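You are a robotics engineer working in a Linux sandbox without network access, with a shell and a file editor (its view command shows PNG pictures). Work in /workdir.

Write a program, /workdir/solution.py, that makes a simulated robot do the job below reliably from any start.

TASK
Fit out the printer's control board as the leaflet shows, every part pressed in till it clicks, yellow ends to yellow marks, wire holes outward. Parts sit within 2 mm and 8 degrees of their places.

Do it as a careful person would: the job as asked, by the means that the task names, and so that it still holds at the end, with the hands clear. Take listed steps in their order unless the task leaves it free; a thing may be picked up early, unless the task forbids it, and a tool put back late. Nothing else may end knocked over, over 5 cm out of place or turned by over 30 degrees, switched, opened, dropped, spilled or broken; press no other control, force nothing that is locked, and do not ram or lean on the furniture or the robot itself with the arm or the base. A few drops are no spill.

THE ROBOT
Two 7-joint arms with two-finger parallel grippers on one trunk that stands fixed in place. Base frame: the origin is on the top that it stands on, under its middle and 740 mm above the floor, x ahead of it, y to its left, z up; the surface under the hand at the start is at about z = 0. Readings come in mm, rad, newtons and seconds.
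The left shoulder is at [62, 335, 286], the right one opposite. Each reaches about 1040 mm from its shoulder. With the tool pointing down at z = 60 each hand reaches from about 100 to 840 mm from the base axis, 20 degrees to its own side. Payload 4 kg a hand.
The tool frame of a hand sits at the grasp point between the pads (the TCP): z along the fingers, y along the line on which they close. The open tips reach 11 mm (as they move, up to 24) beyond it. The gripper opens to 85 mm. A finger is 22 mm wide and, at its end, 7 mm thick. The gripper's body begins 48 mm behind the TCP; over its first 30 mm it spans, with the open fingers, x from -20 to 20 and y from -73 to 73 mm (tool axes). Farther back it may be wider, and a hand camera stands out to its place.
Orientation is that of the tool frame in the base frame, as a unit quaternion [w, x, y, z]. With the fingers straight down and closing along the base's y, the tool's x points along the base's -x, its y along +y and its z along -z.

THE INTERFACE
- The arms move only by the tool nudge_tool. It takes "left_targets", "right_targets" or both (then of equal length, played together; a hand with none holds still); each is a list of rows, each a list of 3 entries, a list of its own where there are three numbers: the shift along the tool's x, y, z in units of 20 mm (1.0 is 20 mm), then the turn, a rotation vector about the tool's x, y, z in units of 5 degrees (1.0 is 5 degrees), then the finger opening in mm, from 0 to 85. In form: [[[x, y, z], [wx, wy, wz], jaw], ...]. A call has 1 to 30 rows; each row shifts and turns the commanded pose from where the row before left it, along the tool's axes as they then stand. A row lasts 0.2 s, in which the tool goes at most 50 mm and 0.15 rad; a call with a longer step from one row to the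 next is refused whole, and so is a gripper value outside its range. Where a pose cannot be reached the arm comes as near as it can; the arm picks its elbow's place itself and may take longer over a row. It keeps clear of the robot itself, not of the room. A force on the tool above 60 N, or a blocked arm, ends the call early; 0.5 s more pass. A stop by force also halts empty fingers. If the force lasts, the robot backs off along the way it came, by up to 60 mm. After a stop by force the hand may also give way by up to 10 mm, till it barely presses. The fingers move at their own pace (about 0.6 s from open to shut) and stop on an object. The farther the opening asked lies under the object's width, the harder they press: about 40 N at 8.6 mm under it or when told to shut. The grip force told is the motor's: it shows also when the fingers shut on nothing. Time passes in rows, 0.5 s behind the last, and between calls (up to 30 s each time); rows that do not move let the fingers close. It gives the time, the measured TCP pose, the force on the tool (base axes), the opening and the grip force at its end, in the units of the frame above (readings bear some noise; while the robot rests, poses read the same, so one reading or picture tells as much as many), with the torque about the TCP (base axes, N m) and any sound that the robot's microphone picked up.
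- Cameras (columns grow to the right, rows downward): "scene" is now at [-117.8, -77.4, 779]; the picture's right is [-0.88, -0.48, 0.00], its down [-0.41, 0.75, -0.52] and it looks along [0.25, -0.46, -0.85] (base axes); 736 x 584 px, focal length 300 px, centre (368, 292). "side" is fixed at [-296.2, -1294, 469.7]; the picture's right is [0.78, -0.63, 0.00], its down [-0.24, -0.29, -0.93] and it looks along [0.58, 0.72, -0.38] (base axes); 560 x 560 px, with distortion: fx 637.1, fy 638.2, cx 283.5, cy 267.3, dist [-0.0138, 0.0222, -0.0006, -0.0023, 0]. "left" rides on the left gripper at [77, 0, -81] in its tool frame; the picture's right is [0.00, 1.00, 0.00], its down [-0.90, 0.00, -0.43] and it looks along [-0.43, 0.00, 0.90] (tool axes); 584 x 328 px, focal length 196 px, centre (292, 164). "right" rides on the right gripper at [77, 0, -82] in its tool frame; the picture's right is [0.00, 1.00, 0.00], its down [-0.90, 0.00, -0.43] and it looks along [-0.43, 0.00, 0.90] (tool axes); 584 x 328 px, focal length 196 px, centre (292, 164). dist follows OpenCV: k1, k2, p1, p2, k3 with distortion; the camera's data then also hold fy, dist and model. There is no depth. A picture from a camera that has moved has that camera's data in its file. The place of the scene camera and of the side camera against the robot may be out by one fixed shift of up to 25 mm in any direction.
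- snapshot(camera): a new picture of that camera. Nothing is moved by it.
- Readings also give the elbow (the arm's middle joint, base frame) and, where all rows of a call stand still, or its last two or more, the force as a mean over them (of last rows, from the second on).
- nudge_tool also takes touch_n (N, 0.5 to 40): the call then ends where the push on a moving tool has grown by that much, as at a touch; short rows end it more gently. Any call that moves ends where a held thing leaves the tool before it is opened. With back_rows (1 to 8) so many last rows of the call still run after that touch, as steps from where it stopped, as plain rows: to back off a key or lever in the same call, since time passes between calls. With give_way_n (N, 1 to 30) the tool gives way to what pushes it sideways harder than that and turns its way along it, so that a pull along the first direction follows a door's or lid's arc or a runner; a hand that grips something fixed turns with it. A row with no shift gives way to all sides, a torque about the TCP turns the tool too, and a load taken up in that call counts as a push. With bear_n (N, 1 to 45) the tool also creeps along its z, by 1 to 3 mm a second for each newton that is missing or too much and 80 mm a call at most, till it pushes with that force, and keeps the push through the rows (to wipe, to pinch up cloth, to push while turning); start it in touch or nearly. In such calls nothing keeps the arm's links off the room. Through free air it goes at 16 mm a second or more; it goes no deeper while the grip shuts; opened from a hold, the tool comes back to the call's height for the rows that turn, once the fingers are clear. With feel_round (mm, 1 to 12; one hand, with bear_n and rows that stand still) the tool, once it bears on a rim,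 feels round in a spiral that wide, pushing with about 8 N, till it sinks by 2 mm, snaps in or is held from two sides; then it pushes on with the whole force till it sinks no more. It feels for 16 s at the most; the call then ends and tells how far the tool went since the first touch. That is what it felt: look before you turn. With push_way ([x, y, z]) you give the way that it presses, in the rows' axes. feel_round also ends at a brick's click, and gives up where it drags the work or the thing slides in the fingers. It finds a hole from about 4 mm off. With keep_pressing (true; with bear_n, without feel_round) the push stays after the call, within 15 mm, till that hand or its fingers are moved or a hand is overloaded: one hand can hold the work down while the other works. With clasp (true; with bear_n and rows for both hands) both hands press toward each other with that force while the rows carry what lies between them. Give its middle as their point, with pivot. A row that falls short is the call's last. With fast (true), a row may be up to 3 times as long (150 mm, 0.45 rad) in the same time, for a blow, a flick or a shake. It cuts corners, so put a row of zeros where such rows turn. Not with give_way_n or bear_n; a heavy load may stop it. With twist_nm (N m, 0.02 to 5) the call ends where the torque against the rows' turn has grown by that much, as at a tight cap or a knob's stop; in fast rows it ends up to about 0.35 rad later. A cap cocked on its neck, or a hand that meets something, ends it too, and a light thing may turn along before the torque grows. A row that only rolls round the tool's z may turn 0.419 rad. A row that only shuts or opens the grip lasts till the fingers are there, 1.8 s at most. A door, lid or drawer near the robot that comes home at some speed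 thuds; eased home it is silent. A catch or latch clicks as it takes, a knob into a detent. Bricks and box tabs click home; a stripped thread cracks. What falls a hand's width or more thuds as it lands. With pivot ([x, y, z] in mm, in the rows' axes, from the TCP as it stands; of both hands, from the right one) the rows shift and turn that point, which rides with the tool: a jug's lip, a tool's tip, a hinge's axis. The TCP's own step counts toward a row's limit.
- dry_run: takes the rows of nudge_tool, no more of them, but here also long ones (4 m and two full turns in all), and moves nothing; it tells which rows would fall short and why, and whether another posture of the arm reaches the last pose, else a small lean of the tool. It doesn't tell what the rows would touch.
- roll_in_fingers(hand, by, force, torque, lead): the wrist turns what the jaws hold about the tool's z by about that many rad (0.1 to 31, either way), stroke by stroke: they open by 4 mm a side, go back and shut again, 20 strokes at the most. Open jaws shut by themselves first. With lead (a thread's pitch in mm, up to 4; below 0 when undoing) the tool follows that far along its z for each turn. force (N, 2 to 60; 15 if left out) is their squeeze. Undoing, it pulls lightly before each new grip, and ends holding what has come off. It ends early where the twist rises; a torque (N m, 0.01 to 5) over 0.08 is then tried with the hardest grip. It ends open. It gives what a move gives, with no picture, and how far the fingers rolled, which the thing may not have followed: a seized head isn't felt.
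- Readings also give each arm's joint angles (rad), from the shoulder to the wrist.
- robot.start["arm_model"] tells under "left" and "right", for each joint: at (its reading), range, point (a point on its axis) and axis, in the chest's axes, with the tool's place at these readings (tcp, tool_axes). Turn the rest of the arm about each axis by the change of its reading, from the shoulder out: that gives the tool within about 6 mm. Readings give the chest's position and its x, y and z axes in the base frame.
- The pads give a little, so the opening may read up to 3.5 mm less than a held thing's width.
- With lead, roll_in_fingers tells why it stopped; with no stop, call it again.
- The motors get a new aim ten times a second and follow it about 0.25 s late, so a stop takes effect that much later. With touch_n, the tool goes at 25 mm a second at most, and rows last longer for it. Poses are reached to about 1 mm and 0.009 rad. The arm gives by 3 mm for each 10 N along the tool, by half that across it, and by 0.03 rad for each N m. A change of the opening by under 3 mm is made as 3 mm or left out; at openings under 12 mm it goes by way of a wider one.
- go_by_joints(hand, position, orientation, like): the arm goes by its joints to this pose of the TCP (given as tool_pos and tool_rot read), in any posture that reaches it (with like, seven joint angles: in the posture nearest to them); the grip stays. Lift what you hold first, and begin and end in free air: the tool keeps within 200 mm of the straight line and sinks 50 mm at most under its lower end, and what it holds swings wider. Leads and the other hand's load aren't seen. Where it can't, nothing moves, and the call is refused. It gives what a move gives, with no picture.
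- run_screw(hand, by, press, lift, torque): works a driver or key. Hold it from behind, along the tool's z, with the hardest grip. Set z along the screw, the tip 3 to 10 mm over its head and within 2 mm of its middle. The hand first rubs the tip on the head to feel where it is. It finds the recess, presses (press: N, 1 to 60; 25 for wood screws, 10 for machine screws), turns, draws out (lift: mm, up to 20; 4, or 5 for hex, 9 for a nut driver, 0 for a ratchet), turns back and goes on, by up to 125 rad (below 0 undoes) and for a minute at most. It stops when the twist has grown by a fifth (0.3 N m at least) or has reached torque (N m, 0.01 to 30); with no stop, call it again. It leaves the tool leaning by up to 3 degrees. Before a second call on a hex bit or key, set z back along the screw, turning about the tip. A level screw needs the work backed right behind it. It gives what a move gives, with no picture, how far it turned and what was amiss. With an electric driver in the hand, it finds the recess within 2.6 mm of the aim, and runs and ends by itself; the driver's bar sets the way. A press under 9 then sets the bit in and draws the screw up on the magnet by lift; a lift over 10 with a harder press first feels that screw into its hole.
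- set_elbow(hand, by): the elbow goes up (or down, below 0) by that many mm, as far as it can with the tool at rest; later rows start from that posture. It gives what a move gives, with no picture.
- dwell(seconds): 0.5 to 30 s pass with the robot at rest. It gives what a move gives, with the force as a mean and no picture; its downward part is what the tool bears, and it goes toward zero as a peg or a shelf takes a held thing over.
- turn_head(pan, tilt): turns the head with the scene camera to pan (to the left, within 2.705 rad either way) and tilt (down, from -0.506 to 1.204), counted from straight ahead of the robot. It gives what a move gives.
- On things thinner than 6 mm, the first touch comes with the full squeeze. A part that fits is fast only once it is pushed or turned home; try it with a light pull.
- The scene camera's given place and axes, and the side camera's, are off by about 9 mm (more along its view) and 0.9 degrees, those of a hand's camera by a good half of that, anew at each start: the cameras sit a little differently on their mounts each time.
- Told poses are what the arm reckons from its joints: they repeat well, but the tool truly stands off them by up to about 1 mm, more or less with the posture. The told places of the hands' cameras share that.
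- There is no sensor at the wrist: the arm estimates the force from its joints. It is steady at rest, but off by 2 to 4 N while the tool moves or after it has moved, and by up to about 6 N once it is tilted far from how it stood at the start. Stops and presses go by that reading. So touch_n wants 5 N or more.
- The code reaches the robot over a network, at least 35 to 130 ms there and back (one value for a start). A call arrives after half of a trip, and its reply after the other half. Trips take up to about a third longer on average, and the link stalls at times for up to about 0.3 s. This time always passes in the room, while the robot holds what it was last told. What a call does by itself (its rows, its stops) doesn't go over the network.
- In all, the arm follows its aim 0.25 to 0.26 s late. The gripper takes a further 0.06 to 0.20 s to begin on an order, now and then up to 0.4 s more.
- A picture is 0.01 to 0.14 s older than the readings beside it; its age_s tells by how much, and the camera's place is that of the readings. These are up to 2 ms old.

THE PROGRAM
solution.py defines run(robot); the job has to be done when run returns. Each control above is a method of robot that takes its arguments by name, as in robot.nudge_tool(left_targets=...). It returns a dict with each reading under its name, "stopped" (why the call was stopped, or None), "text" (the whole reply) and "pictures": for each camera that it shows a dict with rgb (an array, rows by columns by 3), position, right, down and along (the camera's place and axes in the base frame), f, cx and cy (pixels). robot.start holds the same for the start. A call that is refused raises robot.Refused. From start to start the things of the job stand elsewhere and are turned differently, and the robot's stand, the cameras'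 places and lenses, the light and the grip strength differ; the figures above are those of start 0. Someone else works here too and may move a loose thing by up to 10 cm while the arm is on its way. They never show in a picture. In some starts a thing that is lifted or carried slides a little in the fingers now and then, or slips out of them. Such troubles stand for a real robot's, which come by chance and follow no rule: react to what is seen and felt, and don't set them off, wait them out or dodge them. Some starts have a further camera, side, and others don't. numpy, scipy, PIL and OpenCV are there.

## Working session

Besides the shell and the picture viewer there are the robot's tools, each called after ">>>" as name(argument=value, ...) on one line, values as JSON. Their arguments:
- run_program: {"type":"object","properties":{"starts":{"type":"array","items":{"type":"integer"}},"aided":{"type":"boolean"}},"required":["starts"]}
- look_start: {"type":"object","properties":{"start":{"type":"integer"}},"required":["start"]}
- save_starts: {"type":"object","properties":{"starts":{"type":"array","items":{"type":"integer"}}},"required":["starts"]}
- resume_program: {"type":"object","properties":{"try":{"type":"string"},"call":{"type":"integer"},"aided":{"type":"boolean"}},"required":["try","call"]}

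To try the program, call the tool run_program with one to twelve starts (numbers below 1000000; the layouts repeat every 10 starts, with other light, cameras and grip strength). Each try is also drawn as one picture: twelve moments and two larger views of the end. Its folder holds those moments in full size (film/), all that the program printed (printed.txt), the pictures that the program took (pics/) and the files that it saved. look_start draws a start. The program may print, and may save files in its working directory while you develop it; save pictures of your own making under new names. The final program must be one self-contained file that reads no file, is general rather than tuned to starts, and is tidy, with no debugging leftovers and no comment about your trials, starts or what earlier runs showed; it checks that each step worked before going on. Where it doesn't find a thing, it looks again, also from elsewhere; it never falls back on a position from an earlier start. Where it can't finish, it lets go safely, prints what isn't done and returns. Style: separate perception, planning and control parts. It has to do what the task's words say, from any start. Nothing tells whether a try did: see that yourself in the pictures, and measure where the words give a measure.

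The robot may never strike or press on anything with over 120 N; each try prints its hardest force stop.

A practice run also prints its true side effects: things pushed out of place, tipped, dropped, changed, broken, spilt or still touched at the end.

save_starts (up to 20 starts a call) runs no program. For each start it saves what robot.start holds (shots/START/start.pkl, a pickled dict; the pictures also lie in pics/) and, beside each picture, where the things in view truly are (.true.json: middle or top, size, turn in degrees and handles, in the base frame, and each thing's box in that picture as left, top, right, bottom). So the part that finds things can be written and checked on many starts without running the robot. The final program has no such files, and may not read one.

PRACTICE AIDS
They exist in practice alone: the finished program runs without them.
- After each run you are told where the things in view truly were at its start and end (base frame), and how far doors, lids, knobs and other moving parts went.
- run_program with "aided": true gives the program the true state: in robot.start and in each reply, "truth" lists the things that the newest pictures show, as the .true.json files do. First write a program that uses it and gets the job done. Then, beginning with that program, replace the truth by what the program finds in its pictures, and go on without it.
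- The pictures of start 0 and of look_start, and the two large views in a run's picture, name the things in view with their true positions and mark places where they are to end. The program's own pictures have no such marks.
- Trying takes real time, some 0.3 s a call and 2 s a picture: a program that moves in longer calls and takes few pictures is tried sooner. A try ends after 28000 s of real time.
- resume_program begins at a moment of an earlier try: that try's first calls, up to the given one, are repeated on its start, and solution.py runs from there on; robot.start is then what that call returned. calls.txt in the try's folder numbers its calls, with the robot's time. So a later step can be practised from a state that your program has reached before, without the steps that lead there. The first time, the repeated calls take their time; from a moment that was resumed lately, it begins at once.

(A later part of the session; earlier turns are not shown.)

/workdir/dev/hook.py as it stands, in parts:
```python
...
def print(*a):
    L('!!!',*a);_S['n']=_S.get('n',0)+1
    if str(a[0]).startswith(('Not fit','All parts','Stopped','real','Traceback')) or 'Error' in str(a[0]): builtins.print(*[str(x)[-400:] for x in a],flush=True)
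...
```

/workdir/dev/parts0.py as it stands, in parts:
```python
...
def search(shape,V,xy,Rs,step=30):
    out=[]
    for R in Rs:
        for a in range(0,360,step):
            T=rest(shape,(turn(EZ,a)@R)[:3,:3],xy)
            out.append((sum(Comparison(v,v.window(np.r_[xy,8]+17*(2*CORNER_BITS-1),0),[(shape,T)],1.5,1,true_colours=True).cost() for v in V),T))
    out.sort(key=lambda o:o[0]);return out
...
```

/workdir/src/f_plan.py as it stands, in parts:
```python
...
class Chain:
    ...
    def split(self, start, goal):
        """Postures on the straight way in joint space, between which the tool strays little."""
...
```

```bash
cd /workdir/dev; time python3 t_rec.py 17 '' | grep -v plug-in | awk '{print}' | cut -c1-120 | head -90; python3 - <<'E'
import pickle,numpy as np
O=pickle.load(open('/tmp/rec.pkl','rb'))
for o in O:
    if o[1] and o[13]<0.7 and o[2][:4] in('narr','wide','step','extr','radi') :
        print(o[0],o[2][:4],round(o[6]),end='; ') if abs(o[6])>12 and o[2][:4]!='step' and 0 else None
from collections import Counter
print(Counter((o[2][:4],int(round(o[6]/15)*15)%360) for o in O if o[1] and o[13]<0.7 and o[2][:4] in('narr','wide','step','extr','radi')))
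E
```

```text
12:004 BAD stepper  stepp [ 1.2  4.  -4.2] tilt 108/100 dy 15 expl 0.56 riv 1.05 n3 lean
13:074 BAD stepper  radio [ 7.3  3.  -5. ] tilt 154/100 dy 11 expl 0.36 riv 1.01 n3 
13:075 BAD stepper  radio [ 7.6  2.7 -5.2] tilt 153/100 dy -170 expl 0.36 riv 1.00 n3 lean
13:077 BAD stepper  radio [ 7.5  3.1 -5.4] tilt 155/100 dy -81 expl 0.27 riv 1.01 n5 lean
13:080 BAD stepper  radio [ 8.7  3.1 -1. ] tilt 180/100 dy -84 expl 0.31 riv 1.06 n3 
13:081 BAD stepper  stepp [ 5.9  0.6 -5. ] tilt 69/100 dy 10 expl 0.46 riv 1.01 n3 lean
13:082 BAD stepper  radio [ 7.5  2.7 -1.1] tilt 180/100 dy -153 expl 0.24 riv 1.18 n5 
13:097 BAD stepper  stepp [ 3.3  0.3 -1.1] tilt 81/100 dy -19 expl 0.52 riv 1.04 n3 
13:102 BAD stepper  radio [-6.3  0.7 -0.4] tilt 180/100 dy -85 expl 0.43 riv 1.19 n3 
13:105 BAD stepper  stepp [-2.3  0.8 -1.3] tilt 86/100 dy 49 expl 0.58 riv 1.05 n3 lean
13:115 BAD stepper  radio [-8.8  3.3 -4.7] tilt 156/100 dy -165 expl 0.37 riv 1.02 n3 lean
16:004 BAD stepper  stepp [ 3.3 -4.2 -0.6] tilt 180/180 dy 179 expl 0.65 riv 1.15 n2 
16:005 BAD stepper  stepp [ 3.5 -4.6 -1.8] tilt 142/100 dy 107 expl 0.62 riv 1.03 n2 
16:010 BAD blade fu 10 A  [-3.1 -5.3 -7.6] tilt 87/87 dy 1 expl 0.51 riv 1.02 n2 lean
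16:011 BAD blade fu 10 A  [-3.1 -5.3 -7.6] tilt 87/87 dy 1 expl 0.51 riv 1.02 n2 lean
16:016 BAD stepper  stepp [3.4 5.3 0.6] tilt 180/180 dy -3 expl 0.24 riv 1.03 n3 
16:018 BAD stepper  stepp [-1.6  3.1  0.8] tilt 180/180 dy -90 expl 0.25 riv 1.00 n4 
16:019 BAD stepper  stepp [ 3.2  8.1 -0.6] tilt 149/180 dy 3 expl 0.27 riv 1.02 n4 lean
16:024 BAD blade fu 15 A  [ 2.5  7.  -7.8] tilt 87/87 dy -178 expl 0.02 riv 1.02 n4 lean
16:025 BAD extruder extru [-0.1 -5.3 -6.3] tilt 102/100 dy -97 expl 0.37 riv 1.03 n4 
16:027 BAD stepper  stepp [ 0.9  5.6 -3.9] tilt 169/180 dy -179 expl 0.34 riv 1.01 n3 
16:030 BAD stepper  stepp [ 1.7  3.8 -6.8] tilt 180/180 dy -179 expl 0.38 riv 1.03 n3 lean
16:044 BAD stepper  stepp [-0.2  6.  -8. ] tilt 125/180 dy -13 expl 0.05 riv 1.01 n5 lean
16:048 BAD stepper  stepp [-7.9  1.4 -2.8] tilt 150/180 dy -1 expl 0.23 riv 1.01 n3 lean
16:050 BAD fan brid fan b [-4.1  0.3  1.5] tilt 6/90 dy -85 expl 0.02 riv 1.01 n2 
16:051 BAD stepper  stepp [-5.6 -4.1  0.4] tilt 180/180 dy -179 expl 0.49 riv 1.02 n3 
16:052 BAD stepper  stepp [-1.8 -0.6 -5.8] tilt 176/180 dy -177 expl 0.47 riv 1.04 n3 lean
16:053 BAD stepper  stepp [-5.7 -2.1  0. ] tilt 180/180 dy -4 expl 0.40 riv 1.18 n4 
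16:054 BAD stepper  stepp [-2.8  0.7 -6. ] tilt 173/180 dy 172 expl 0.46 riv 1.03 n4 lean
16:055 BAD blade fu 10 A  [-0.   8.2 -8.8] tilt 95/87 dy -93 expl 0.27 riv 1.01 n5 
16:067 BAD fan brid fan b [-2.5  7.5 -0.8] tilt 91/90 dy -85 expl 0.33 riv 1.41 n3 
16:069 BAD radio mo radio [-7.4  4.4  0.5] tilt 28/21 dy 178 expl 0.49 riv 1.07 n2 lean
16:072 BAD blade fu 15 A  [ 6.2  5.9 -8.2] tilt 87/87 dy 180 expl 0.44 riv 1.06 n3 lean
16:073 BAD blade fu 15 A  [ 6.3  7.8 -5.3] tilt 79/87 dy 41 expl 0.16 riv 1.00 n5 lean
16:074 BAD blade fu 15 A  [ 6.2  5.9 -8.2] tilt 87/87 dy 180 expl 0.44 riv 1.06 n3 lean
16:075 BAD stepper  stepp [-3.7  2.5  0.1] tilt 180/180 dy -180 expl 0.50 riv 1.05 n3 lean
16:076 BAD stepper  stepp [ 2.2  4.5 -6.8] tilt 180/180 dy -172 expl 0.34 riv 1.03 n4 lean
16:079 BAD stepper  stepp [ 1.3  6.9 -3. ] tilt 145/180 dy 2 expl 0.33 riv 1.00 n3 lean
16:080 BAD stepper  stepp [ 1.   2.9 -4.6] tilt 165/180 dy 169 expl 0.33 riv 1.00 n5 lean
16:090 BAD stepper  stepp [ 3.6 -5.8 -0. ] tilt 180/180 dy -1 expl 0.43 riv 1.00 n2 
16:091 BAD stepper  stepp [ 3.5 -4.5 -1.7] tilt 158/180 dy 179 expl 0.46 riv 1.02 n2 lean
16:098 BAD stepper  stepp [-4.4  1.4  0.1] tilt 180/180 dy -1 expl 0.55 riv 1.01 n3 
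16:099 BAD stepper  stepp [-1.3 -0.5 -1.2] tilt 90/180 dy 176 expl 0.38 riv 1.02 n4 lean
16:100 BAD stepper  stepp [-1.3 -0.5 -1.2] tilt 90/180 dy 176 expl 0.38 riv 1.02 n4 lean
16:105 BAD stepper  stepp [ 0.   8.9 -8.3] tilt 180/180 dy -2 expl 0.54 riv 1.09 n3 lean
16:130 BAD stepper  stepp [-7.9  4.5 -7.6] tilt 146/180 dy 13 expl 0.20 riv 1.03 n3 lean
16:131 BAD stepper  stepp [-7.9  4.5 -7.6] tilt 146/180 dy 13 expl 0.20 riv 1.03 n3 lean
16:134 BAD blade fu 20 A  [ 3.2  2.5 -5.9] tilt 106/108 dy -166 expl 0.57 riv 1.19 n4 lean
16:135 BAD blade fu 20 A  [ 3.2  2.5 -5.9] tilt 106/108 dy -166 expl 0.57 riv 1.19 n4 lean
16:136 BAD stepper  stepp [2.9 7.  0.5] tilt 180/180 dy 178 expl 0.35 riv 1.01 n3 lean
16:139 BAD extruder extru [ 2.4 -4.8 -4.4] tilt 1/100 dy 85 expl 0.31 riv 1.16 n4 
16:161 BAD narrow t narro [ 1.8  4.5 -3.4] tilt 85/90 dy 62 expl 0.57 riv 1.00 n3 
16:162 BAD narrow t narro [-0.1  3.7 -4.7] tilt 101/90 dy -124 expl 0.45 riv 1.01 n4 lean
16:177 BAD narrow t narro [-6.4  5.4 -1.3] tilt 115/90 dy -117 expl 0.62 riv 1.01 n5 lean
16:178 BAD narrow t narro [-6.4  5.4 -1.3] tilt 115/90 dy -117 expl 0.62 riv 1.01 n5 lean
16:201 BAD narrow t narro [ 7.5 -6.7 -6.8] tilt 135/90 dy -177 expl 0.47 riv 1.01 n3 lean
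16:223 BAD blade fu 10 A  [-4.   1.3  2.9] tilt 67/87 dy -172 expl 0.45 riv 1.02 n3 lean
16:250 BAD extruder extru [ 1.5 -3.2 -7.9] tilt 100/100 dy -174 expl 0.39 riv 1.03 n3 lean
16:251 BAD extruder extru [ 0.6 -2.7 -7.1] tilt 100/100 dy -175 expl 0.36 riv 1.04 n5 lean
16:254 BAD extruder extru [-7.3  6.6 -5.8] tilt 103/100 dy -114 expl 0.43 riv 1.03 n3 lean
16:255 BAD extruder extru [-1.3  5.7 -6.9] tilt 122/100 dy -59 expl 0.36 riv 1.00 n5 lean
16:256 BAD stepper  stepp [-6.1  3.6  2.3] tilt 140/180 dy 179 expl 0.31 riv 1.01 n2 lean
16:257 BAD stepper  stepp [-4.   3.7  0.6] tilt 166/180 dy -179 expl 0.47 riv 1.02 n3 lean
16:262 BAD extruder extru [-6.2  5.2 -1. ] tilt 100/100 dy 113 expl 0.52 riv 1.02 n3 lean
16:311 BAD radio mo radio [-6.6  4.9 -8.4] tilt 53/21 dy 174 expl 0.52 riv 1.08 n2 lean
16:332 BAD blade fu 10 A  [ 2.3 -5.7 -6.1] tilt 100/87 dy 150 expl 0.39 riv 1.01 n2 lean
16:333 BAD blade fu 10 A  [ 3.5 -6.8 -7.5] tilt 92/87 dy 95 expl 0.05 riv 1.01 n5 lean
16:338 BAD narrow t narro [ 3.5  3.9 -4.1] tilt 0/90 dy -4 expl 0.43 riv 1.17 n5 
16:387 BAD blade fu 15 A  [ 3.5 -4.9 -7.3] tilt 89/87 dy -90 expl 0.35 riv 1.00 n3 lean
16:434 BAD wide ter wide  [ 5.4  4.9 -1.7] tilt 90/90 dy -162 expl 0.48 riv 1.12 n4 
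16:435 BAD wide ter wide  [ 4.4  6.6 -7.1] tilt 47/90 dy 101 expl 0.58 riv 1.02 n4 lean
16:529 BAD radio mo radio [-4.6  7.3  1.9] tilt 15/21 dy 177 expl 0.55 riv 1.06 n2 lean
16:535 BAD blade fu 20 A  [ 2.4 -0.3 -7.3] tilt 111/108 dy -167 expl 0.46 riv 1.07 n3 lean
16:549 BAD stepper  stepp [ 2.2  8.1 -6. ] tilt 144/180 dy -177 expl 0.49 riv 1.00 n2 lean
16:550 BAD stepper  stepp [ 5.1  6.2 -8. ] tilt 146/180 dy 174 expl 0.43 riv 1.01 n5 lean
16:551 BAD stepper  stepp [ 5.1  6.2 -8. ] tilt 146/180 dy 174 expl 0.43 riv 1.01 n5 lean
16:622 BAD wide ter wide  [ 4.7  6.1 -3.2] tilt 83/90 dy 26 expl 0.53 riv 1.01 n4 lean
16:672 BAD wide ter wide  [-2.2 -2.6 -6.6] tilt 90/90 dy -180 expl 0.70 riv 1.20 n5 lean
16:684 BAD wide ter wide  [-1.3 -1.7 -2.8] tilt 142/90 dy -78 expl 0.65 riv 1.01 n3 lean
16:749 BAD fan brid fan b [ 3.3 -3.1 -0.8] tilt 89/90 dy -85 expl 0.58 riv 1.01 n3 
16:750 BAD fan brid fan b [ 3.3 -0.5 -1.3] tilt 89/90 dy -85 expl 0.56 riv 1.10 n4 
16:772 BAD fan brid fan b [ 3.4  8.  -7.6] tilt 90/90 dy -85 expl 0.60 riv 1.27 n2 
16:773 BAD fan brid fan b [ 2.5  5.5 -4.4] tilt 90/90 dy -85 expl 0.54 riv 1.25 n3 
17:016 BAD narrow t narro [-0.4 -1.4  1.9] tilt 90/90 dy -56 expl 0.48 riv 1.02 n3 
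17:017 BAD narrow t narro [-0.4 -1.4  1.9] tilt 90/90 dy -56 expl 0.48 riv 1.02 n3 lean
17:085 BAD blade fu 20 A  [-0.   0.2  2.4] tilt 86/87 dy -68 expl 0.54 riv 1.03 n3 
17:129 BAD wide ter wide  [0.4 0.9 2.4] tilt 90/90 dy -177 expl 0.75 riv 1.39 n5 
17:146 BAD blade fu 10 A  [-0.6 -0.6  2.5] tilt 87/87 dy -2 expl 0.72 riv 1.11 n3 
17:167 BAD wide ter wide  [0.9 0.4 2.2] tilt 90/90 dy -179 expl 0.75 riv 1.40 n3 
17:189 BAD narrow t narro [1.5 0.6 2.1] tilt 90/90 dy -88 expl 0.64 riv 1.00 n3 
Counter({('step', 180): 37, ('wide', 180): 32, ('radi', 180): 18, ('extr', 180): 4})
real	0m8.787s
user	0m11.173s
sys	0m2.765s
```

```bash
cd /workdir/dev; python3 ins.py 17 | cut -c1-230
```

```text
10 111 E extruder dri l h0 64>36 p-0.2-0.2 S-7.5 P!  fin[0.1,0.1,-3.9,-2.,-1.2,1.5] seat[-0.4,0.1,0.3,0.7,-0.7,-0.2]0.58 -0.3,0.1,1.2],yaw-89.0,tilt0
10 136 15A 15 A fuse l h0 63>24 p-1.0-1.0 S-4.9 P-5.5 S-11.5 P-12.4 S-11.9 P-11.9  X
10 166 10A 10 A fuse l h0 67>20 p-0.9-0.9 S-1.4-1.4 S-7.3 P-7.6 S-10.9 P-10.9  X
10 178 10A 10 A fuse l h0 47>40 p-6.1 P-6.2 S-10.4 P-10.2 S  X
10 256 POWER wide ter r h1 46>44 p-2.6 P-5.8 S!  fin[-0.7,0.4,-3.5,-0.,8.7,0.5] seat[-0.3,-1.3,-3.8,3.9,-0.4,-0.4]0.66 -0.4,-1.4,-3.8],yaw-90.0,tilt0
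12 007 X stepper driv r h0 32>68 p-2.5 P  X
12 039 Y stepper driv r h0 68>32 p2.12.1 S-2.6 P-2.5 S!  fin[0.3,0.3,-1.7,-0.4,0.,-0.,] seat[-0.7,0.3,1.9,-2.6,-12.4,0.,]0.41 0.2,0.8,-0.4],yaw-90.0,tilt0
12 147 RELAY relay r h0 50>40 p-7.6 P-7.7 S-8.1 P-8.3 S-8.6 P-8.6 S-8.5 P-8.5  X
12 168 RELAY relay r h1 70>20 p-3.8 P-3.9 S-4.2 P-4.2 S-4.5 P-4.5 S-4.7 P-4.7  X
13 012 X stepper driv r h0 64>36 p0.20.2 S-6.8 P!  fin[0.6,-0.4,-4.3,-1.8,0.4,2.,] seat[-0.,0.1,0.1,-1.,-1.9,0.3]0.69 -0.6,0.4,0.4],yaw-89.0,tilt0
13 027 Y stepper driv r h0 68>32 p0.20.2 S-5.5 P-6.5 S  fin[-4.,-2.8,2.3,-0.6,-0.1,0.,] seat[-0.4,-0.,-1.9,0.8,-3.2,0.1]0.42 -3.,-19.5,0.6],yaw89.0,tilt90
13 038 Z1 stepper dri r h0 60>40 p5.95.9 S  X
13 063 Z1 stepper dri r h0 68>32 p0.00.0 S-1.6-1.6 S-2.8 P-2.8 S-4.7 P-5.2  X
13 084 Z1 stepper dri r h0 45>24 p-14.2 P-14.8 S-12.8 P-12.9 S-17.3 P-17.6 S-12.6 P-12.9  X
13 226 RELAY relay r h0 54>36 p-2.2 P-2.5 S-5.4 P-5.5 S-6.7 P-6.7 S-6.9 P-6.9  X
13 309 HOT END narrow l h0 70>20 p-2.1 P-3.6 S!  fin[-0.8,-0.1,-2.4,1.3,0.3,-0.7] seat[-0.1,-0.,-0.1,0.1,-1.6,0.1]0.57 -0.7,2.2,-1.5],yaw-91.0,tilt0
15 123 15A 15 A fuse l h0 55>32 p-2.3 P-6.8 S-11.0 P-10.9 S-11.0 P-10.9 S-10.8 P-10.8  X
15 152 10A 10 A fuse l h0 67>20 p-1.4-1.4 S-4.8 P!  fin[-0.8,1.2,-3.6,-1.3,-0.4,1.9] seat[0.2,-0.,-0.1,-0.6,-1.2,-0.4]0.88 -0.2,0.4,0.8],yaw90.0,tilt1
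15 215 RELAY relay r h0 50>40 p-7.2 P-7.4 S-7.3 P-7.4 S-7.5 P-7.6 S-7.5 P-7.4  X
17 119 20A 20 A fuse r h0 55>32 p-1.8-1.8 S-4.9 P!  fin[-0.5,-1.2,-2.8,-0.5,-1.2,1.,] seat[-0.4,-0.3,-0.4,2.5,-2.3,-0.1]0.21 -1.5,0.2,1.5],yaw90.0,tilt3
17 171 RADIO radio mo l h2 12>12 p-2.3 P-2.8 S!  fin[-1.9,-4.1,-1.4,-1.2,0.3,-0.4] seat[0.2,-0.4,-0.7,1.9,1.1,-0.2]0.56 -0.,0.3,-2.,],yaw-90.0,tilt1
17 224 FANS fan bridg r h0 3>4 p-0.1-0.1 S-1.7-1.7 S  fin[-0.2,6.6,6.4,-0.5,0.9,-0.3] seat[-0.3,4.2,5.6,-0.7,-0.5,-1.,]0.61 -1.,-2.3,-6.2],yaw-91.0,tilt0
18 061 Z2 stepper dri r h0 68>32 p-1.9 P-4.6 S!  fin[-0.7,-0.8,-3.8,-0.7,0.,0.1] seat[0.,-0.,0.1,-1.3,-1.3,0.1]0.80 -0.6,-0.3,-0.2],yaw-89.0,tilt0
18 238 FANS fan bridg r h0 8>8 p-3.7 P-4.9 S!  fin[-0.3,0.4,-2.1,-0.3,1.3,-0.3] seat[0.7,-0.8,-2.1,-0.1,0.9,-0.2]0.70 -0.4,0.2,-1.4],yaw90.0,tilt0
[(('bridge', False), 2), (('bridge', True), 4), (('driver', False), 9), (('driver', True), 30), (('fuse', False), 6), (('fuse', True), 23), (('module', False), 1), (('module', True), 7), (('relay', False), 4), (('relay', True), 8)
```

```bash
cd /workdir; for d in runs/017_*; do echo "== $d"; grep -h "CAL" $d/log.txt | cut -c1-140 | awk 'NR%2==0'; done
```

```text
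== runs/017_start10
  CAL d002_cal [-3.1  1.6 10.   0.1 -0.4 -0. ] board [ 245.3 -480.7   26.3    0.     0.5   -0.1] 0.6 5.4s
  CAL d007_cal [ 4.3  2.9 -5.1 -0.1  0.2  0.2] board [ 245.3 -480.4   25.5    0.     0.1    0. ] 0.45 4.2s
== runs/017_start11
  CAL d002_cal [-0.4  3.3  2.  -0.3  0.1  0.3] board [ 195.2 -530.1   25.9   -0.1    0.3   -0.2] 0.8 5.6s
  CAL d024_cal [-1.4  2.6 -3.1 -0.1 -0.1  0.5] board [ 194.5 -530.6   25.4    0.3    0.2   -0.5] 0.6 4.6s
== runs/017_start12
  CAL d002_cal [ 4.4 -1.6  6.4  0.4 -0.8 -0.2] board [ 244.6 -280.3   26.8    0.    -0.     0. ] 0.45 5.2s
  CAL d017_cal [ 1.4  0.1 -0.   0.6  0.1 -0.6] board [ 244.7 -280.2   25.4   -0.1   -0.     0.3] 0.45 6.3s
== runs/017_start13
  CAL d002_cal [ 5.3 -0.7 -2.4 -0.4  0.2 -0.2] board [ 245.1 -179.9   25.9    0.     0.1    0.4] 0.45 5.6s
  CAL d275_cal [-0.2  1.1  2.5 -0.9 -0.7  0.7] board [ 244.8 -180.2   26.8   -0.2   -0.5   -0.7] 0.45 7.7s
== runs/017_start14
  CAL d002_cal [ 1.2 -5.  -1.6  0.6 -0.4  0.1] board [ 244.9 -180.1   25.6    0.1   -0.    -0.1] 0.6 5.3s
  CAL d009_cal [2.  1.  1.4 0.1 0.2 0.4] board [ 245.3 -180.    26.4   -0.1   -0.1    0.1] 0.6 6.7s
== runs/017_start15
  CAL d002_cal [-0.6  0.7  7.  -0.1 -0.5  0. ] board [ 195.2 -530.2   25.9   -0.1   -0.1   -0.1] 0.6 6.5s
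  CAL d024_cal [ 0.2 -6.4  2.7  0.2  0.4  0. ] board [ 194.9 -530.4   25.5    0.2    0.1    0.1] 0.8 5.5s
== runs/017_start16
  CAL d002_cal [ 10.6 -11.3  -2.2  -2.    1.1  -1.5] board [ 194.7 -538.7   27.2    0.2    0.1    2. ] 0.45 7.3s
  CAL d127_cal [-0.   0.4 12.4 -0.3 -0.3 -0.6] board [ 194.6 -531.2   25.8    0.1    0.1    0.5] 0.6 4.2s
== runs/017_start17
  CAL d002_cal [ 5.9  1.9 -0.4 -0.7 -0.  -0.1] board [ 245.8 -179.2   24.5    0.     0.     0.5] 0.45 5.1s
  CAL d082_cal [  0.7  -0.3 -13.9  -0.2  -0.4   0.1] board [ 244.7 -180.6   26.8    0.1    0.2    0.2] 0.45 8.1s
== runs/017_start18
  CAL d002_cal [  5.   -2.2 -12.9   0.1   0.3  -0.3] board [ 245.4 -179.8   26.7    0.     0.     0.3] 0.8 4.8s
  CAL d180_cal [ 2.2  1.5 -0.8  0.3 -0.  -0.7] board [ 245.4 -181.3   26.3   -0.3   -0.3    0.3] 0.8 6.1s
== runs/017_start19
  CAL d002_cal [-2.3 -0.2  3.9  0.2  0.5  0.1] board [ 245.3 -179.8   25.6    0.2    0.2    0. ] 1.0 4.4s
  CAL d014_cal [-0.6 -2.9 -0.3  0.6  0.5  0.4] board [ 243.8 -179.7   26.2   -0.     0.1   -0. ] 0.6 6.3s
```

```bash
cd /workdir/dev; python3 ins.py 17 all | grep -v ' S' | sed 's/stepper driv[er]*/stp/; s/extruder dri/ext/; s/ A fuse//' | cut -c1-150 | awk 'NR%2==1'
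```

```text
10 005 X stp l h0 32>68 p-6.1 P!  fin[-0.3,-3.1,-3.7,-2.3,-0.5,-0.3] seat[-0.3,0.2,0.2,0.8,-0.6,-0.6]0.64 0.1,0.5,0.6],yaw-90.0,tilt0
10 094 Z2 stepper dri r h1 1>0 p-5.4 P!  fin[0.6,0.6,-2.6,0.1,-0.5,0.,] seat[-0.8,0.1,0.9,0.9,2.1,0.3]0.40 -0.3,0.4,-0.1],yaw-90.0,tilt0
10 210 RADIO radio mo r h1 20>20 p-2.4 P!  fin[1.4,0.2,-2.1,-0.2,-0.4,-0.1] seat[0.2,0.1,-2.2,-0.1,2.5,0.2]0.54 -0.6,0.8,-1.1],yaw-90.0,tilt4
10 232 HOT END narrow r h0 50>40 p-6.1 P!  fin[-0.,0.4,0.1,1.1,-0.5,0.2] seat[-0.,-0.,-0.1,2.1,0.,-0.4]0.78 -0.6,0.7,-0.3],yaw-90.0,tilt0
11 038 Y stp r h1 8>8 p-5.5 P!  fin[0.6,0.2,-1.5,-0.1,0.1,-0.2] seat[-0.1,0.3,-0.3,0.2,-0.1,0.3]0.67 -0.5,0.6,0.8],yaw-91.0,tilt0
11 121 20A 20 r h0 55>32 p-2.9 P!  fin[-0.4,0.6,-3.9,-1.2,0.1,0.,] seat[-0.3,-0.3,0.5,-2.6,-0.6,-0.,]0.33 -0.7,-0.,-0.3],yaw-90.0,tilt1
11 231 FAN narrow ter r h0 38>52 p-5.3 P!  fin[0.1,0.6,1.6,1.6,-0.4,0.3] seat[-0.1,0.1,-0.2,-0.7,-2.5,0.4]0.83 -0.1,-0.1,-0.1],yaw-91.0,tilt0
11 250 BED wide termi r h1 58>32 p-7.3 P!  fin[-1.6,0.,-1.,-0.4,0.7,0.3] seat[-1.3,0.3,-0.5,0.3,0.5,0.3]0.77 0.,-0.2,-0.,],yaw-90.0,tilt0
12 007 X stp r h0 32>68 p-2.5 P  X
12 062 E ext r h0 44>56 p-5.0 P!  fin[0.7,1.1,-2.4,1.2,-0.1,-0.3] seat[-0.4,0.2,0.6,-0.8,0.7,-0.8]0.22 0.1,-0.3,0.1],yaw-90.0,tilt0
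12 095 20A 20 r h0 54>32 p-3.9 P!  fin[0.7,-1.5,-3.8,-1.,0.,-0.3] seat[-0.,0.3,0.4,-4.3,0.6,-0.4]0.38 0.1,1.,-1.3],yaw90.0,tilt1
12 123 10A 10 r h0 67>20 p-3.9 P!  fin[0.6,-0.1,-3.6,-0.5,-0.,-0.2] seat[0.1,-0.,-0.6,0.5,-0.5,-0.5]0.77 0.2,1.,-1.3],yaw90.0,tilt0
12 210 FAN narrow ter r h0 38>52 p-10.3 P!  fin[0.,1.6,-3.4,1.1,0.,-0.,] seat[-0.2,0.2,-1.8,-3.2,-0.5,-0.3]0.81 0.2,-0.,-0.7],yaw-90.0,tilt0
12 242 BED wide termi r h1 62>28 p-7.3 P!  fin[-1.5,0.2,-0.4,0.3,0.9,-0.2] seat[-0.7,0.,-0.1,-0.4,-0.4,-0.3]0.71 0.2,0.4,-1.,],yaw-90.0,tilt0
13 130 Z2 stepper dri r h0 52>48 p-4.3 P!  fin[-0.1,-0.6,-2.4,-1.2,0.4,-0.6] seat[0.4,-0.1,1.4,-1.2,1.4,0.1]-0.19 -0.1,0.3,0.8],yaw-90.0,tilt0
13 180 20A 20 r h0 55>32 p-2.7 P!  fin[0.4,0.5,-2.5,-0.5,-0.2,-0.6] seat[-0.2,0.3,0.,-0.7,-1.1,-0.3]0.37 -0.4,0.2,-0.1],yaw90.0,tilt1
13 207 10A 10 r h0 55>32 p-2.4 P!  fin[0.5,0.9,-4.5,-0.,-0.2,-0.2] seat[0.1,0.,-0.4,-0.4,-1.2,-0.4]0.59 -0.1,0.6,-0.,],yaw90.0,tilt1
13 273 RADIO radio mo l h2 4>4 p-4.6 P!  fin[-0.6,-0.1,-1.5,-0.5,0.3,-1.1] seat[0.2,-0.3,-0.3,3.7,0.9,-1.4]0.47 1.,-1.7,-2.3],yaw-91.0,tilt1
13 318 BED wide termi r h1 61>44 p-7.8 P!  fin[-1.4,0.5,-3.,0.1,1.,-0.2] seat[-0.2,-0.4,-1.2,-0.9,2.4,0.9]0.18 0.3,-0.3,0.2],yaw-89.0,tilt0
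14 018 X stp r h0 68>32 p-5.2 P!  fin[0.1,-0.7,-2.5,-0.6,-0.2,-0.4] seat[-0.1,-0.,-0.3,-0.1,-0.7,0.,]0.84 -0.,0.8,0.7],yaw-91.0,tilt0
14 117 20A 20 r h0 23>64 p-2.1 P!  fin[0.4,-0.7,-0.6,-1.3,-0.1,-0.,] seat[-0.1,0.3,-0.5,2.3,-1.,-0.5]0.69 -0.,0.7,-0.2],yaw90.0,tilt0
14 218 RELAY relay r h1 16>16 p-2.6 P!  fin[0.2,0.3,-1.8,-0.1,0.4,-0.3] seat[-1.,0.1,0.3,-0.5,2.5,0.1]0.52 0.2,-0.3,0.8],yaw90.0,tilt0
14 262 BED wide termi r h1 50>40 p-5.9 P!  fin[-1.7,0.,-0.6,-0.3,1.5,0.4] seat[-1.6,0.4,1.6,2.3,12.2,-2.1]-0.05 0.4,-0.3,0.5],yaw-89.0,tilt0
15 022 X stp l h0 68>32 p-4.7 P!  fin[-0.2,-2.,-1.8,-1.3,0.2,-0.2] seat[-0.3,-0.1,-0.1,0.4,1.4,0.3]0.89 -0.5,-0.,0.8],yaw-90.0,tilt0
15 059 Z1 stepper dri r h0 68>32 p-4.8 P!  fin[0.2,0.8,-3.2,0.9,-0.4,0.3] seat[-0.3,-0.1,0.1,-0.1,0.3,-0.3]0.72 -0.1,-0.2,0.7],yaw-90.0,tilt0
15 099 E ext r h1 0>0 p-6.2 P!  fin[0.4,0.1,-3.1,-0.,-0.1,0.4] seat[-0.5,-0.,0.4,-0.1,-0.,0.1]0.11 -0.3,0.,0.8],yaw-90.0,tilt0
15 233 RELAY relay r h1 30>60 p-2.2 P!  fin[1.6,0.3,0.1,-0.2,-1.4,0.1] seat[0.4,-0.1,-0.4,-1.5,2.7,0.3]0.25 -0.8,-0.2,0.1],yaw90.0,tilt1
15 294 BED wide termi r h1 62>28 p-7.5 P!  fin[-1.6,0.3,-1.1,0.1,0.9,-0.3] seat[-1.2,-0.,-1.2,-0.1,-0.9,0.1]0.65 0.2,-0.,0.4],yaw-91.0,tilt0
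17 056 Z1 stepper dri r h0 69>32 p!  fin[-0.1,-2.5,-0.2,-0.6,0.2,-0.2] seat[-0.,0.1,0.2,-1.3,-0.3,-0.1]0.63 -0.8,-0.1,1.8],yaw-91.0,tilt0
17 137 15A 15 r h0 55>32 p-3.0 P!  fin[0.6,-0.9,-2.4,-0.4,-0.5,-0.1] seat[0.6,-0.1,0.2,0.,-1.7,-0.5]0.64 -0.5,0.3,1.6],yaw90.0,tilt1
17 180 FAN narrow ter r h0 22>68 p-4.9 P!  fin[-1.7,2.8,3.4,2.,-0.5,-0.1] seat[-0.,0.,-0.8,-0.8,-3.1,0.7]0.39 0.5,-2.7,-1.1],yaw-90.0,tilt0
17 200 BED wide termi r h1 46>44 p-7.4 P!  fin[-2.2,-0.5,-1.1,-0.3,1.1,-0.3] seat[-0.9,-0.,-0.7,0.3,1.3,-0.3]0.43 0.9,0.1,1.4],yaw-90.0,tilt0
18 011 X stp r h0 60>40 p!  fin[0.,-0.2,-1.3,-0.2,0.1,-0.4] seat[-0.3,0.1,-0.5,1.,-0.8,0.2]0.85 -0.8,0.4,-0.6],yaw-90.0,tilt0
18 045 Z1 stepper dri r h0 68>32 p-5.9 P!  fin[-0.3,-0.9,-4.4,-1.,0.6,-0.4] seat[0.3,-0.1,-1.2,0.7,1.2,0.2]0.75 -0.5,-0.,-0.2],yaw-90.0,tilt0
18 090 20A 20 r h0 19>68 p-4.6 P!  fin[0.3,2.,-4.,-1.7,-0.2,-0.,] seat[0.1,0.2,-0.,1.3,-1.9,-0.5]0.77 0.5,-0.1,-1.2],yaw90.0,tilt0
18 121 10A 10 r h0 55>32 p-3.1 P!  fin[0.2,1.,-5.4,-0.6,0.,-0.5] seat[0.2,0.1,-0.2,0.3,-2.1,-0.4]0.63 -0.2,0.8,-0.5],yaw90.0,tilt1
18 218 BED wide termi l h1 47>44 p!  fin[-1.2,-0.2,-0.9,-0.1,0.,-0.7] seat[-0.9,0.3,0.7,2.7,7.8,0.,]0.23 0.4,0.4,0.8],yaw-90.0,tilt0
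19 088 E ext r h0 56>44 p-4.3 P!  fin[0.,-0.5,-2.,-0.7,-0.,0.3] seat[-1.1,-0.4,-0.2,-1.,0.5,0.5]0.66 -0.6,0.1,0.9],yaw-90.0,tilt0
19 159 15A 15 r h0 55>32 p-1.9 P!  fin[0.2,-0.4,-1.,-0.5,-0.6,-0.3] seat[0.7,-0.,-0.1,0.2,-3.4,-0.7]0.81 0.2,0.7,0.5],yaw90.0,tilt0
19 228 FAN narrow ter r h0 22>68 p-6.9 P!  fin[0.2,-0.1,-0.1,1.1,-0.2,-0.2] seat[0.3,-0.1,-0.2,-1.,-3.2,0.6]0.77 -0.4,-0.4,0.9],yaw-90.0,tilt0
19 254 BED wide termi r h1 62>28 p!  fin[-1.1,-0.,-1.,-0.,0.1,-0.,] seat[-1.1,0.,-0.6,-0.2,-0.7,-0.3]0.69 0.2,-0.1,0.5],yaw-90.0,tilt0
[(('bridge', False), 2), (('bridge', True), 4), (('driver', False), 9), (('driver', True), 30), (('fuse', False), 6), (('fuse', True), 23), (('module'
```

```bash
cd /workdir/dev; python3 ins.py 17 all > /tmp/ins.txt; python3 - <<'E'
import re,numpy as np
from collections import defaultdict
np.set_printoptions(precision=1,suppress=True,linewidth=200)
A=defaultdict(list)
f=lambda s:np.array([float(x) for x in s.split(',') if x])
for l in open('/tmp/ins.txt'):
    m=re.search(r'^\d+ \d+ (\S+) .*fin\[(.*?)\] seat\[(.*?)\](\S+) (.*?)\]',l)
    if m and '!' in l and float(m[4])>.4: A[m[1]].append(np.r_[f(m[2]),f(m[3]),f(m[5])])
for k,v in A.items():
    v=np.array(v);m=np.median(v,0);print(f'{k:6}',len(v),'fin',m[:6],'seat',m[6:12],'true',m[12:],'sd fin',v[:,:2].std(0))
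E
sed -n '/MOVE d111_plan/,/MOVE d11[5-9]/p' ../runs/017_start10/log.txt | cut -c1-190 | head -60
```

```text
X      8 fin [ 0.1 -0.6 -1.7 -0.8  0.  -0.2] seat [-0.3  0.1 -0.1  0.2 -0.3  0.2] true [-0.6  0.4  0.6] sd fin [0.3 1.9]
Y      5 fin [ 0.2  0.2 -1.5 -0.4  0.  -0.2] seat [-0.1  0.2 -0.3 -0.8 -0.5  0. ] true [-0.5  0.6 -0.1] sd fin [0.2 0.7]
Z1     5 fin [ 0.2 -0.9 -3.1  0.9 -0.3  0. ] seat [ 0.   0.   0.  -0.3 -0.3  0.2] true [-0.5  0.   0. ] sd fin [0.2 1.5]
E      5 fin [ 0.   0.  -2.  -0.7 -0.3  0.1] seat [-0.4  0.1  0.   0.2 -0.4 -0.2] true [-0.4  0.1  0.8] sd fin [0.3 0.9]
15A    9 fin [ 0.2 -0.8 -2.4 -0.7  0.  -0.1] seat [ 0.1  0.   0.1  0.1 -1.7 -0.2] true [0.2 0.4 0.5] sd fin [0.3 1.2]
RELAY  5 fin [ 0.2  0.3 -0.5 -0.1  0.  -0.3] seat [ 0.3 -0.4  0.3 -0.5  1.5 -0.3] true [-0.3  0.1  0. ] sd fin [0.7 0.2]
RADIO  7 fin [ 0.  -0.1 -2.1 -0.3 -0.1 -0.1] seat [ 0.2  0.1 -0.7  1.1  2.5  0.2] true [ 0.2  0.3 -1. ] sd fin [1.  1.5]
FAN    7 fin [ 0.1  0.6 -1.3  1.6 -0.3 -0.1] seat [ 0.   0.  -0.2 -0.7 -2.5  0.4] true [-0.1 -0.4 -0.1] sd fin [0.3 0.6]
HOT    6 fin [-0.1  0.6 -0.9  1.   0.   0.1] seat [-0.1  0.  -0.1  1.6 -1.6  0.2] true [-0.4  0.1 -0.3] sd fin [0.5 0.3]
BED    6 fin [-1.6  0.1 -1.   0.   0.9 -0.2] seat [-1.1  0.  -0.6 -0.2  0.  -0.3] true [ 0.2 -0.1  0.2] sd fin [0.4 0.3]
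POWER  7 fin [-1.3  0.1 -0.9  0.   1.   0.1] seat [-0.9  0.  -0.4 -0.3 -0.4  0. ] true [0.2 0.  0.3] sd fin [1.  0.2]
FANS   5 fin [-0.1 -0.3 -0.6  0.   0.1 -0.3] seat [ 0.2  0.  -0.6  0.1  0.2  0. ] true [ 0.   0.5 -0.4] sd fin [0.4 0.6]
10A    7 fin [ 0.2  0.5 -3.6 -0.6  0.  -0.2] seat [ 0.2  0.  -0.1  0.3 -0.8 -0.4] true [-0.1  0.6 -0.1] sd fin [0.6 1.2]
20A    3 fin [ 0.3 -0.7 -3.1 -1.3 -0.1  0. ] seat [-0.1  0.3  0.   1.3 -1.  -0.5] true [ 0.   0.5 -0.2] sd fin [0.2 1.3]
Z2     3 fin [-0.5 -0.8 -2.4 -0.7  0.2  0.3] seat [ 0.   0.1 -0.4 -0.6  0.1  0.2] true [-0.6 -0.1  0.8] sd fin [0.3 1.9]
 MOVE d111_plan E extruder driver [ 380.6 -427.8    6.9] left h0 tilt 64>36 cost 6.1 [1.6 1.9] SEAT 0.9s pad [-3.4  0.  27.7]
    #623 1158 go r [ 169.6 -739.8  380.5] F [ 0.8 -0.6  0.4] g 84.8    swing<park
    #624 1159 nu1 r [ 169.8 -739.7  380. ] F [ 1.2 -0.3 -0.1] g 84.8    park<_pick
    #625 1160 nu2 l [169.6 740.  379.7] F [ 0.1 -0.9  1.7] g 25.0    open_to<_pick
    #626 1164 go l [490.7 695.8 347.7] F [-1.1 -1.3  1.7] g 25.0    swing<_pick
    #627 1166 go l [735.2 396.  362.4] F [ 1.2 -1.3  1.7] g 25.0    swing<_pick
    #628 1169 go l [774.7 -80.5 456. ] F [ 1.5 -1.8  0.6] g 25.0    swing<_pick
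    #629 1171 go l [ 606.  -344.4  518.6] F [ 0.1 -1.   2.3] g 25.0    swing<_pick
    #630 1173 go l [ 363.4 -372.4  107.7] F [-0.6 -0.8  3.6] g 25.0    swing<_pick
    #631 1175 nu2 l [ 364.3 -373.1   39.9] F [-0.2  0.3 -0.4] g 25.0    _pick<carry_out
   view 138 _pick<carry_out
  CONF d112_conf 138 [-0.6  0.2  0.3] 0.2deg expl 0.63 TRUE extruder driver d[-0.   0.6 -0.2] yaw-75.0 tilt100
    #633 1177 nu7 l [ 369.8 -400.9   21.3] F [0.9 0.8 1.4] g 25.0 {'touch_n': 11}   feel_along<_pick
   view 139 _pick<carry_out
  CONF d113_conf 139 [ 0.  -0.1  0.2] 0.5deg expl 0.65 TRUE extruder driver d[-0.1  0.6 -0.3] yaw-75.0 tilt100
    #635 1179 nu3 l [ 371.3 -400.6   21.6] F [-2.   0.1  2.9] g 25.0 {'touch_n': 10}   _pick<carry_out
    #636 1180 nu3 l [ 371.3 -400.6   21.6] F [-2.2 -0.1  2.5] g 12.8    grip<_pick
    #637 1182 nu4 l [ 371.5 -400.    67. ] F [ 1.1 -1.4  1.1] g 12.8    _lift<_insert
   view 140 _lift<_insert
  HAND d114_hand 140 [-0.6 -0.3  1.2  0.1  2.  -0.2] expl 0.44 0.1s TRUE extruder driver d[0.2 0.8 0.4] yaw-71.0 tilt100
    #639 1183 nu2 l [ 371.8 -400.2  117.1] F [ 1.3  0.1 -0.1] g 12.8    _insert<carry_out
    #640 1189 go l [ 249.3 -520.1  178.2] F [0.3 1.1 2.6] g 12.8    swing<_insert
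    #641 1195 go l [ 283.1 -522.2  136.3] F [-0.6  0.3  2. ] g 12.8    swing<_insert
    #642 1197 nu1 l [ 283.3 -520.3   90.5] F [-0.2  0.5  1.9] g 12.8    _insert<carry_out
    #643 1198 nu1 l [ 282.8 -520.8   94.2] F [ 2.7 -0.6 -0.7] g 12.8    _insert<carry_out
   view 141 _aim<_insert
  BOARD d115_board 141 [-0.   0.2 -0.2  0.1 -0.3 -0.1] 0.2s
  HAND d116_hand 141 [-0.5 -0.2  1.1 -0.2  1.1  0.1] expl 0.65 0.1s TRUE extruder driver d[ 0.  -0.   0.8] yaw-91.0 tilt1
    #645 1201 nu5 l [ 284.4 -522.6   82.1] F [ 0.8 -0.6  0.6] g 12.8 {'touch_n': 11}   feel_along<_insert
   view 142 _aim<_insert
  BOARD d117_board 142 [ 0.3  0.5 -0.4  0.  -0.1  0. ] 0.2s
  HAND d118_hand 142 [-0.7 -0.3  1.2  0.3  1.8 -0.5] expl 0.74 0.1s TRUE extruder driver d[-0.4 -0.5  0. ] yaw-90.0 tilt2
    #647 1202 nu1 l [ 283.5 -521.8   72.8] F [ 0.6 -1.   2.4] g 12.8    settle_at<_insert
    #648 1203 nu1 l [ 282.6 -520.9   73.2] F [ 0.5 -0.4  1.7] g 12.8    settle_at<_insert
    #649 1204 nu1 l [ 285.2 -520.9   73.1] F [0.8 0.1 1.7] g 12.8    settle_at<_insert
    #650 1205 nu4 l [ 284.1 -522.4   69.8] F [-1.9  5.7 11.5] g 12.8 {'bear_n': 15.0}   press<press
  PRESS [-1.1 -1.5 -3.3] 0.6deg None None
   height -0.2 at [ 0.4 -1.6  5.8 -0.5  0.1 -0.4]
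   height -0.2 at [ 0.4 -1.6  5.8 -0.5  0.1 -0.4]
    #651 1206 nu2 l [ 283.3 -521.7   65.3] F [0.6 2.3 4.6] g 13.1    _insert<carry_out
    #652 1207 nu1 l [ 283.9 -520.2   68.8] F [-2.7 -0.5  1.2] g 12.8    settle_at<_insert
    #653 1208 nu1 l [ 284.1 -521.1   74.6] F [2.  1.1 0.4] g 12.8    settle_at<_insert
    #654 1208 nu1 l [ 282.7 -520.9   73.5] F [1.2 0.4 0.7] g 12.8    settle_at<_insert
    #655 1226 nu4 l [ 281.9 -519.9   62.3] F [ 1.9 -8.6  7.6] g 13.1 {'bear_n': 34.0, 'feel_round': 4}  {'the left tool went since the first touch': [-1.4, 1.2, -3.0]} press<press
  PRESS [ -0.8   1.  -11.2] 2.3deg None None
   height -7.5 at [-0.6  0.4 -1.5 -1.3 -0.7  1.7]
    #656 1227 nu4 l [ 282.3 -520.4   60.2] F [ 0.   5.7 27.1] g 12.8 {'bear_n': 34.0}  {'heard': 'snap'} press<press
  PRESS [ 0.4 -0.5 -2.1] 0.9deg snap None
   final [ 0.1  0.1 -3.9 -2.  -1.2  1.5]
    #657 1230 nu2 l [ 282.3 -520.4   60.1] F [ 0.5 -0.8  0.9] g 18.9    open_to<_release
    #658 1231 nu5 l [ 280.8 -496.9   62.9] F [ 0.  -2.6  5. ] g 19.5    _release<_r
   view 143 _insert<carry_out
  SEAT d119_seat 143 [-0.4  0.1  0.3  0.7 -0.7 -0.2] expl 0.58 TRUE extruder driver d[-0.3  0.1  1.2] yaw-89.0 tilt0
    #660 1232 nu2 l [ 277.9 -476.2  115.7] F [-0.9  1.1  3. ] g 18.9    park<_views
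    #661 1235 go l [ 538.  -428.5  463.3] F [-0.3 -0.4  1.2] g 18.9    swing<park
    #662 1238 go l [702.3 -68.  791.5] F [ 0.6 -3.4  3.1] g 18.9    swing<park
    #663 1240 go l [690.3 237.8 875.1] F [ 0.9 -1.2  2.8] g 18.9    swing<park
    #664 1241 go l [596.2 526.2 842.6] F [ 1.  -4.   2.2] g 18.9    swing<park
    #665 1244 go l [352.6 786.5 604.8] F [-0.8 -2.4  0.7] g 18.9    swing<park
    #666 1246 go l [170.3 739.9 380.2] F [ 0.6 -0.1  3.6] g 18.9    swing<park
```

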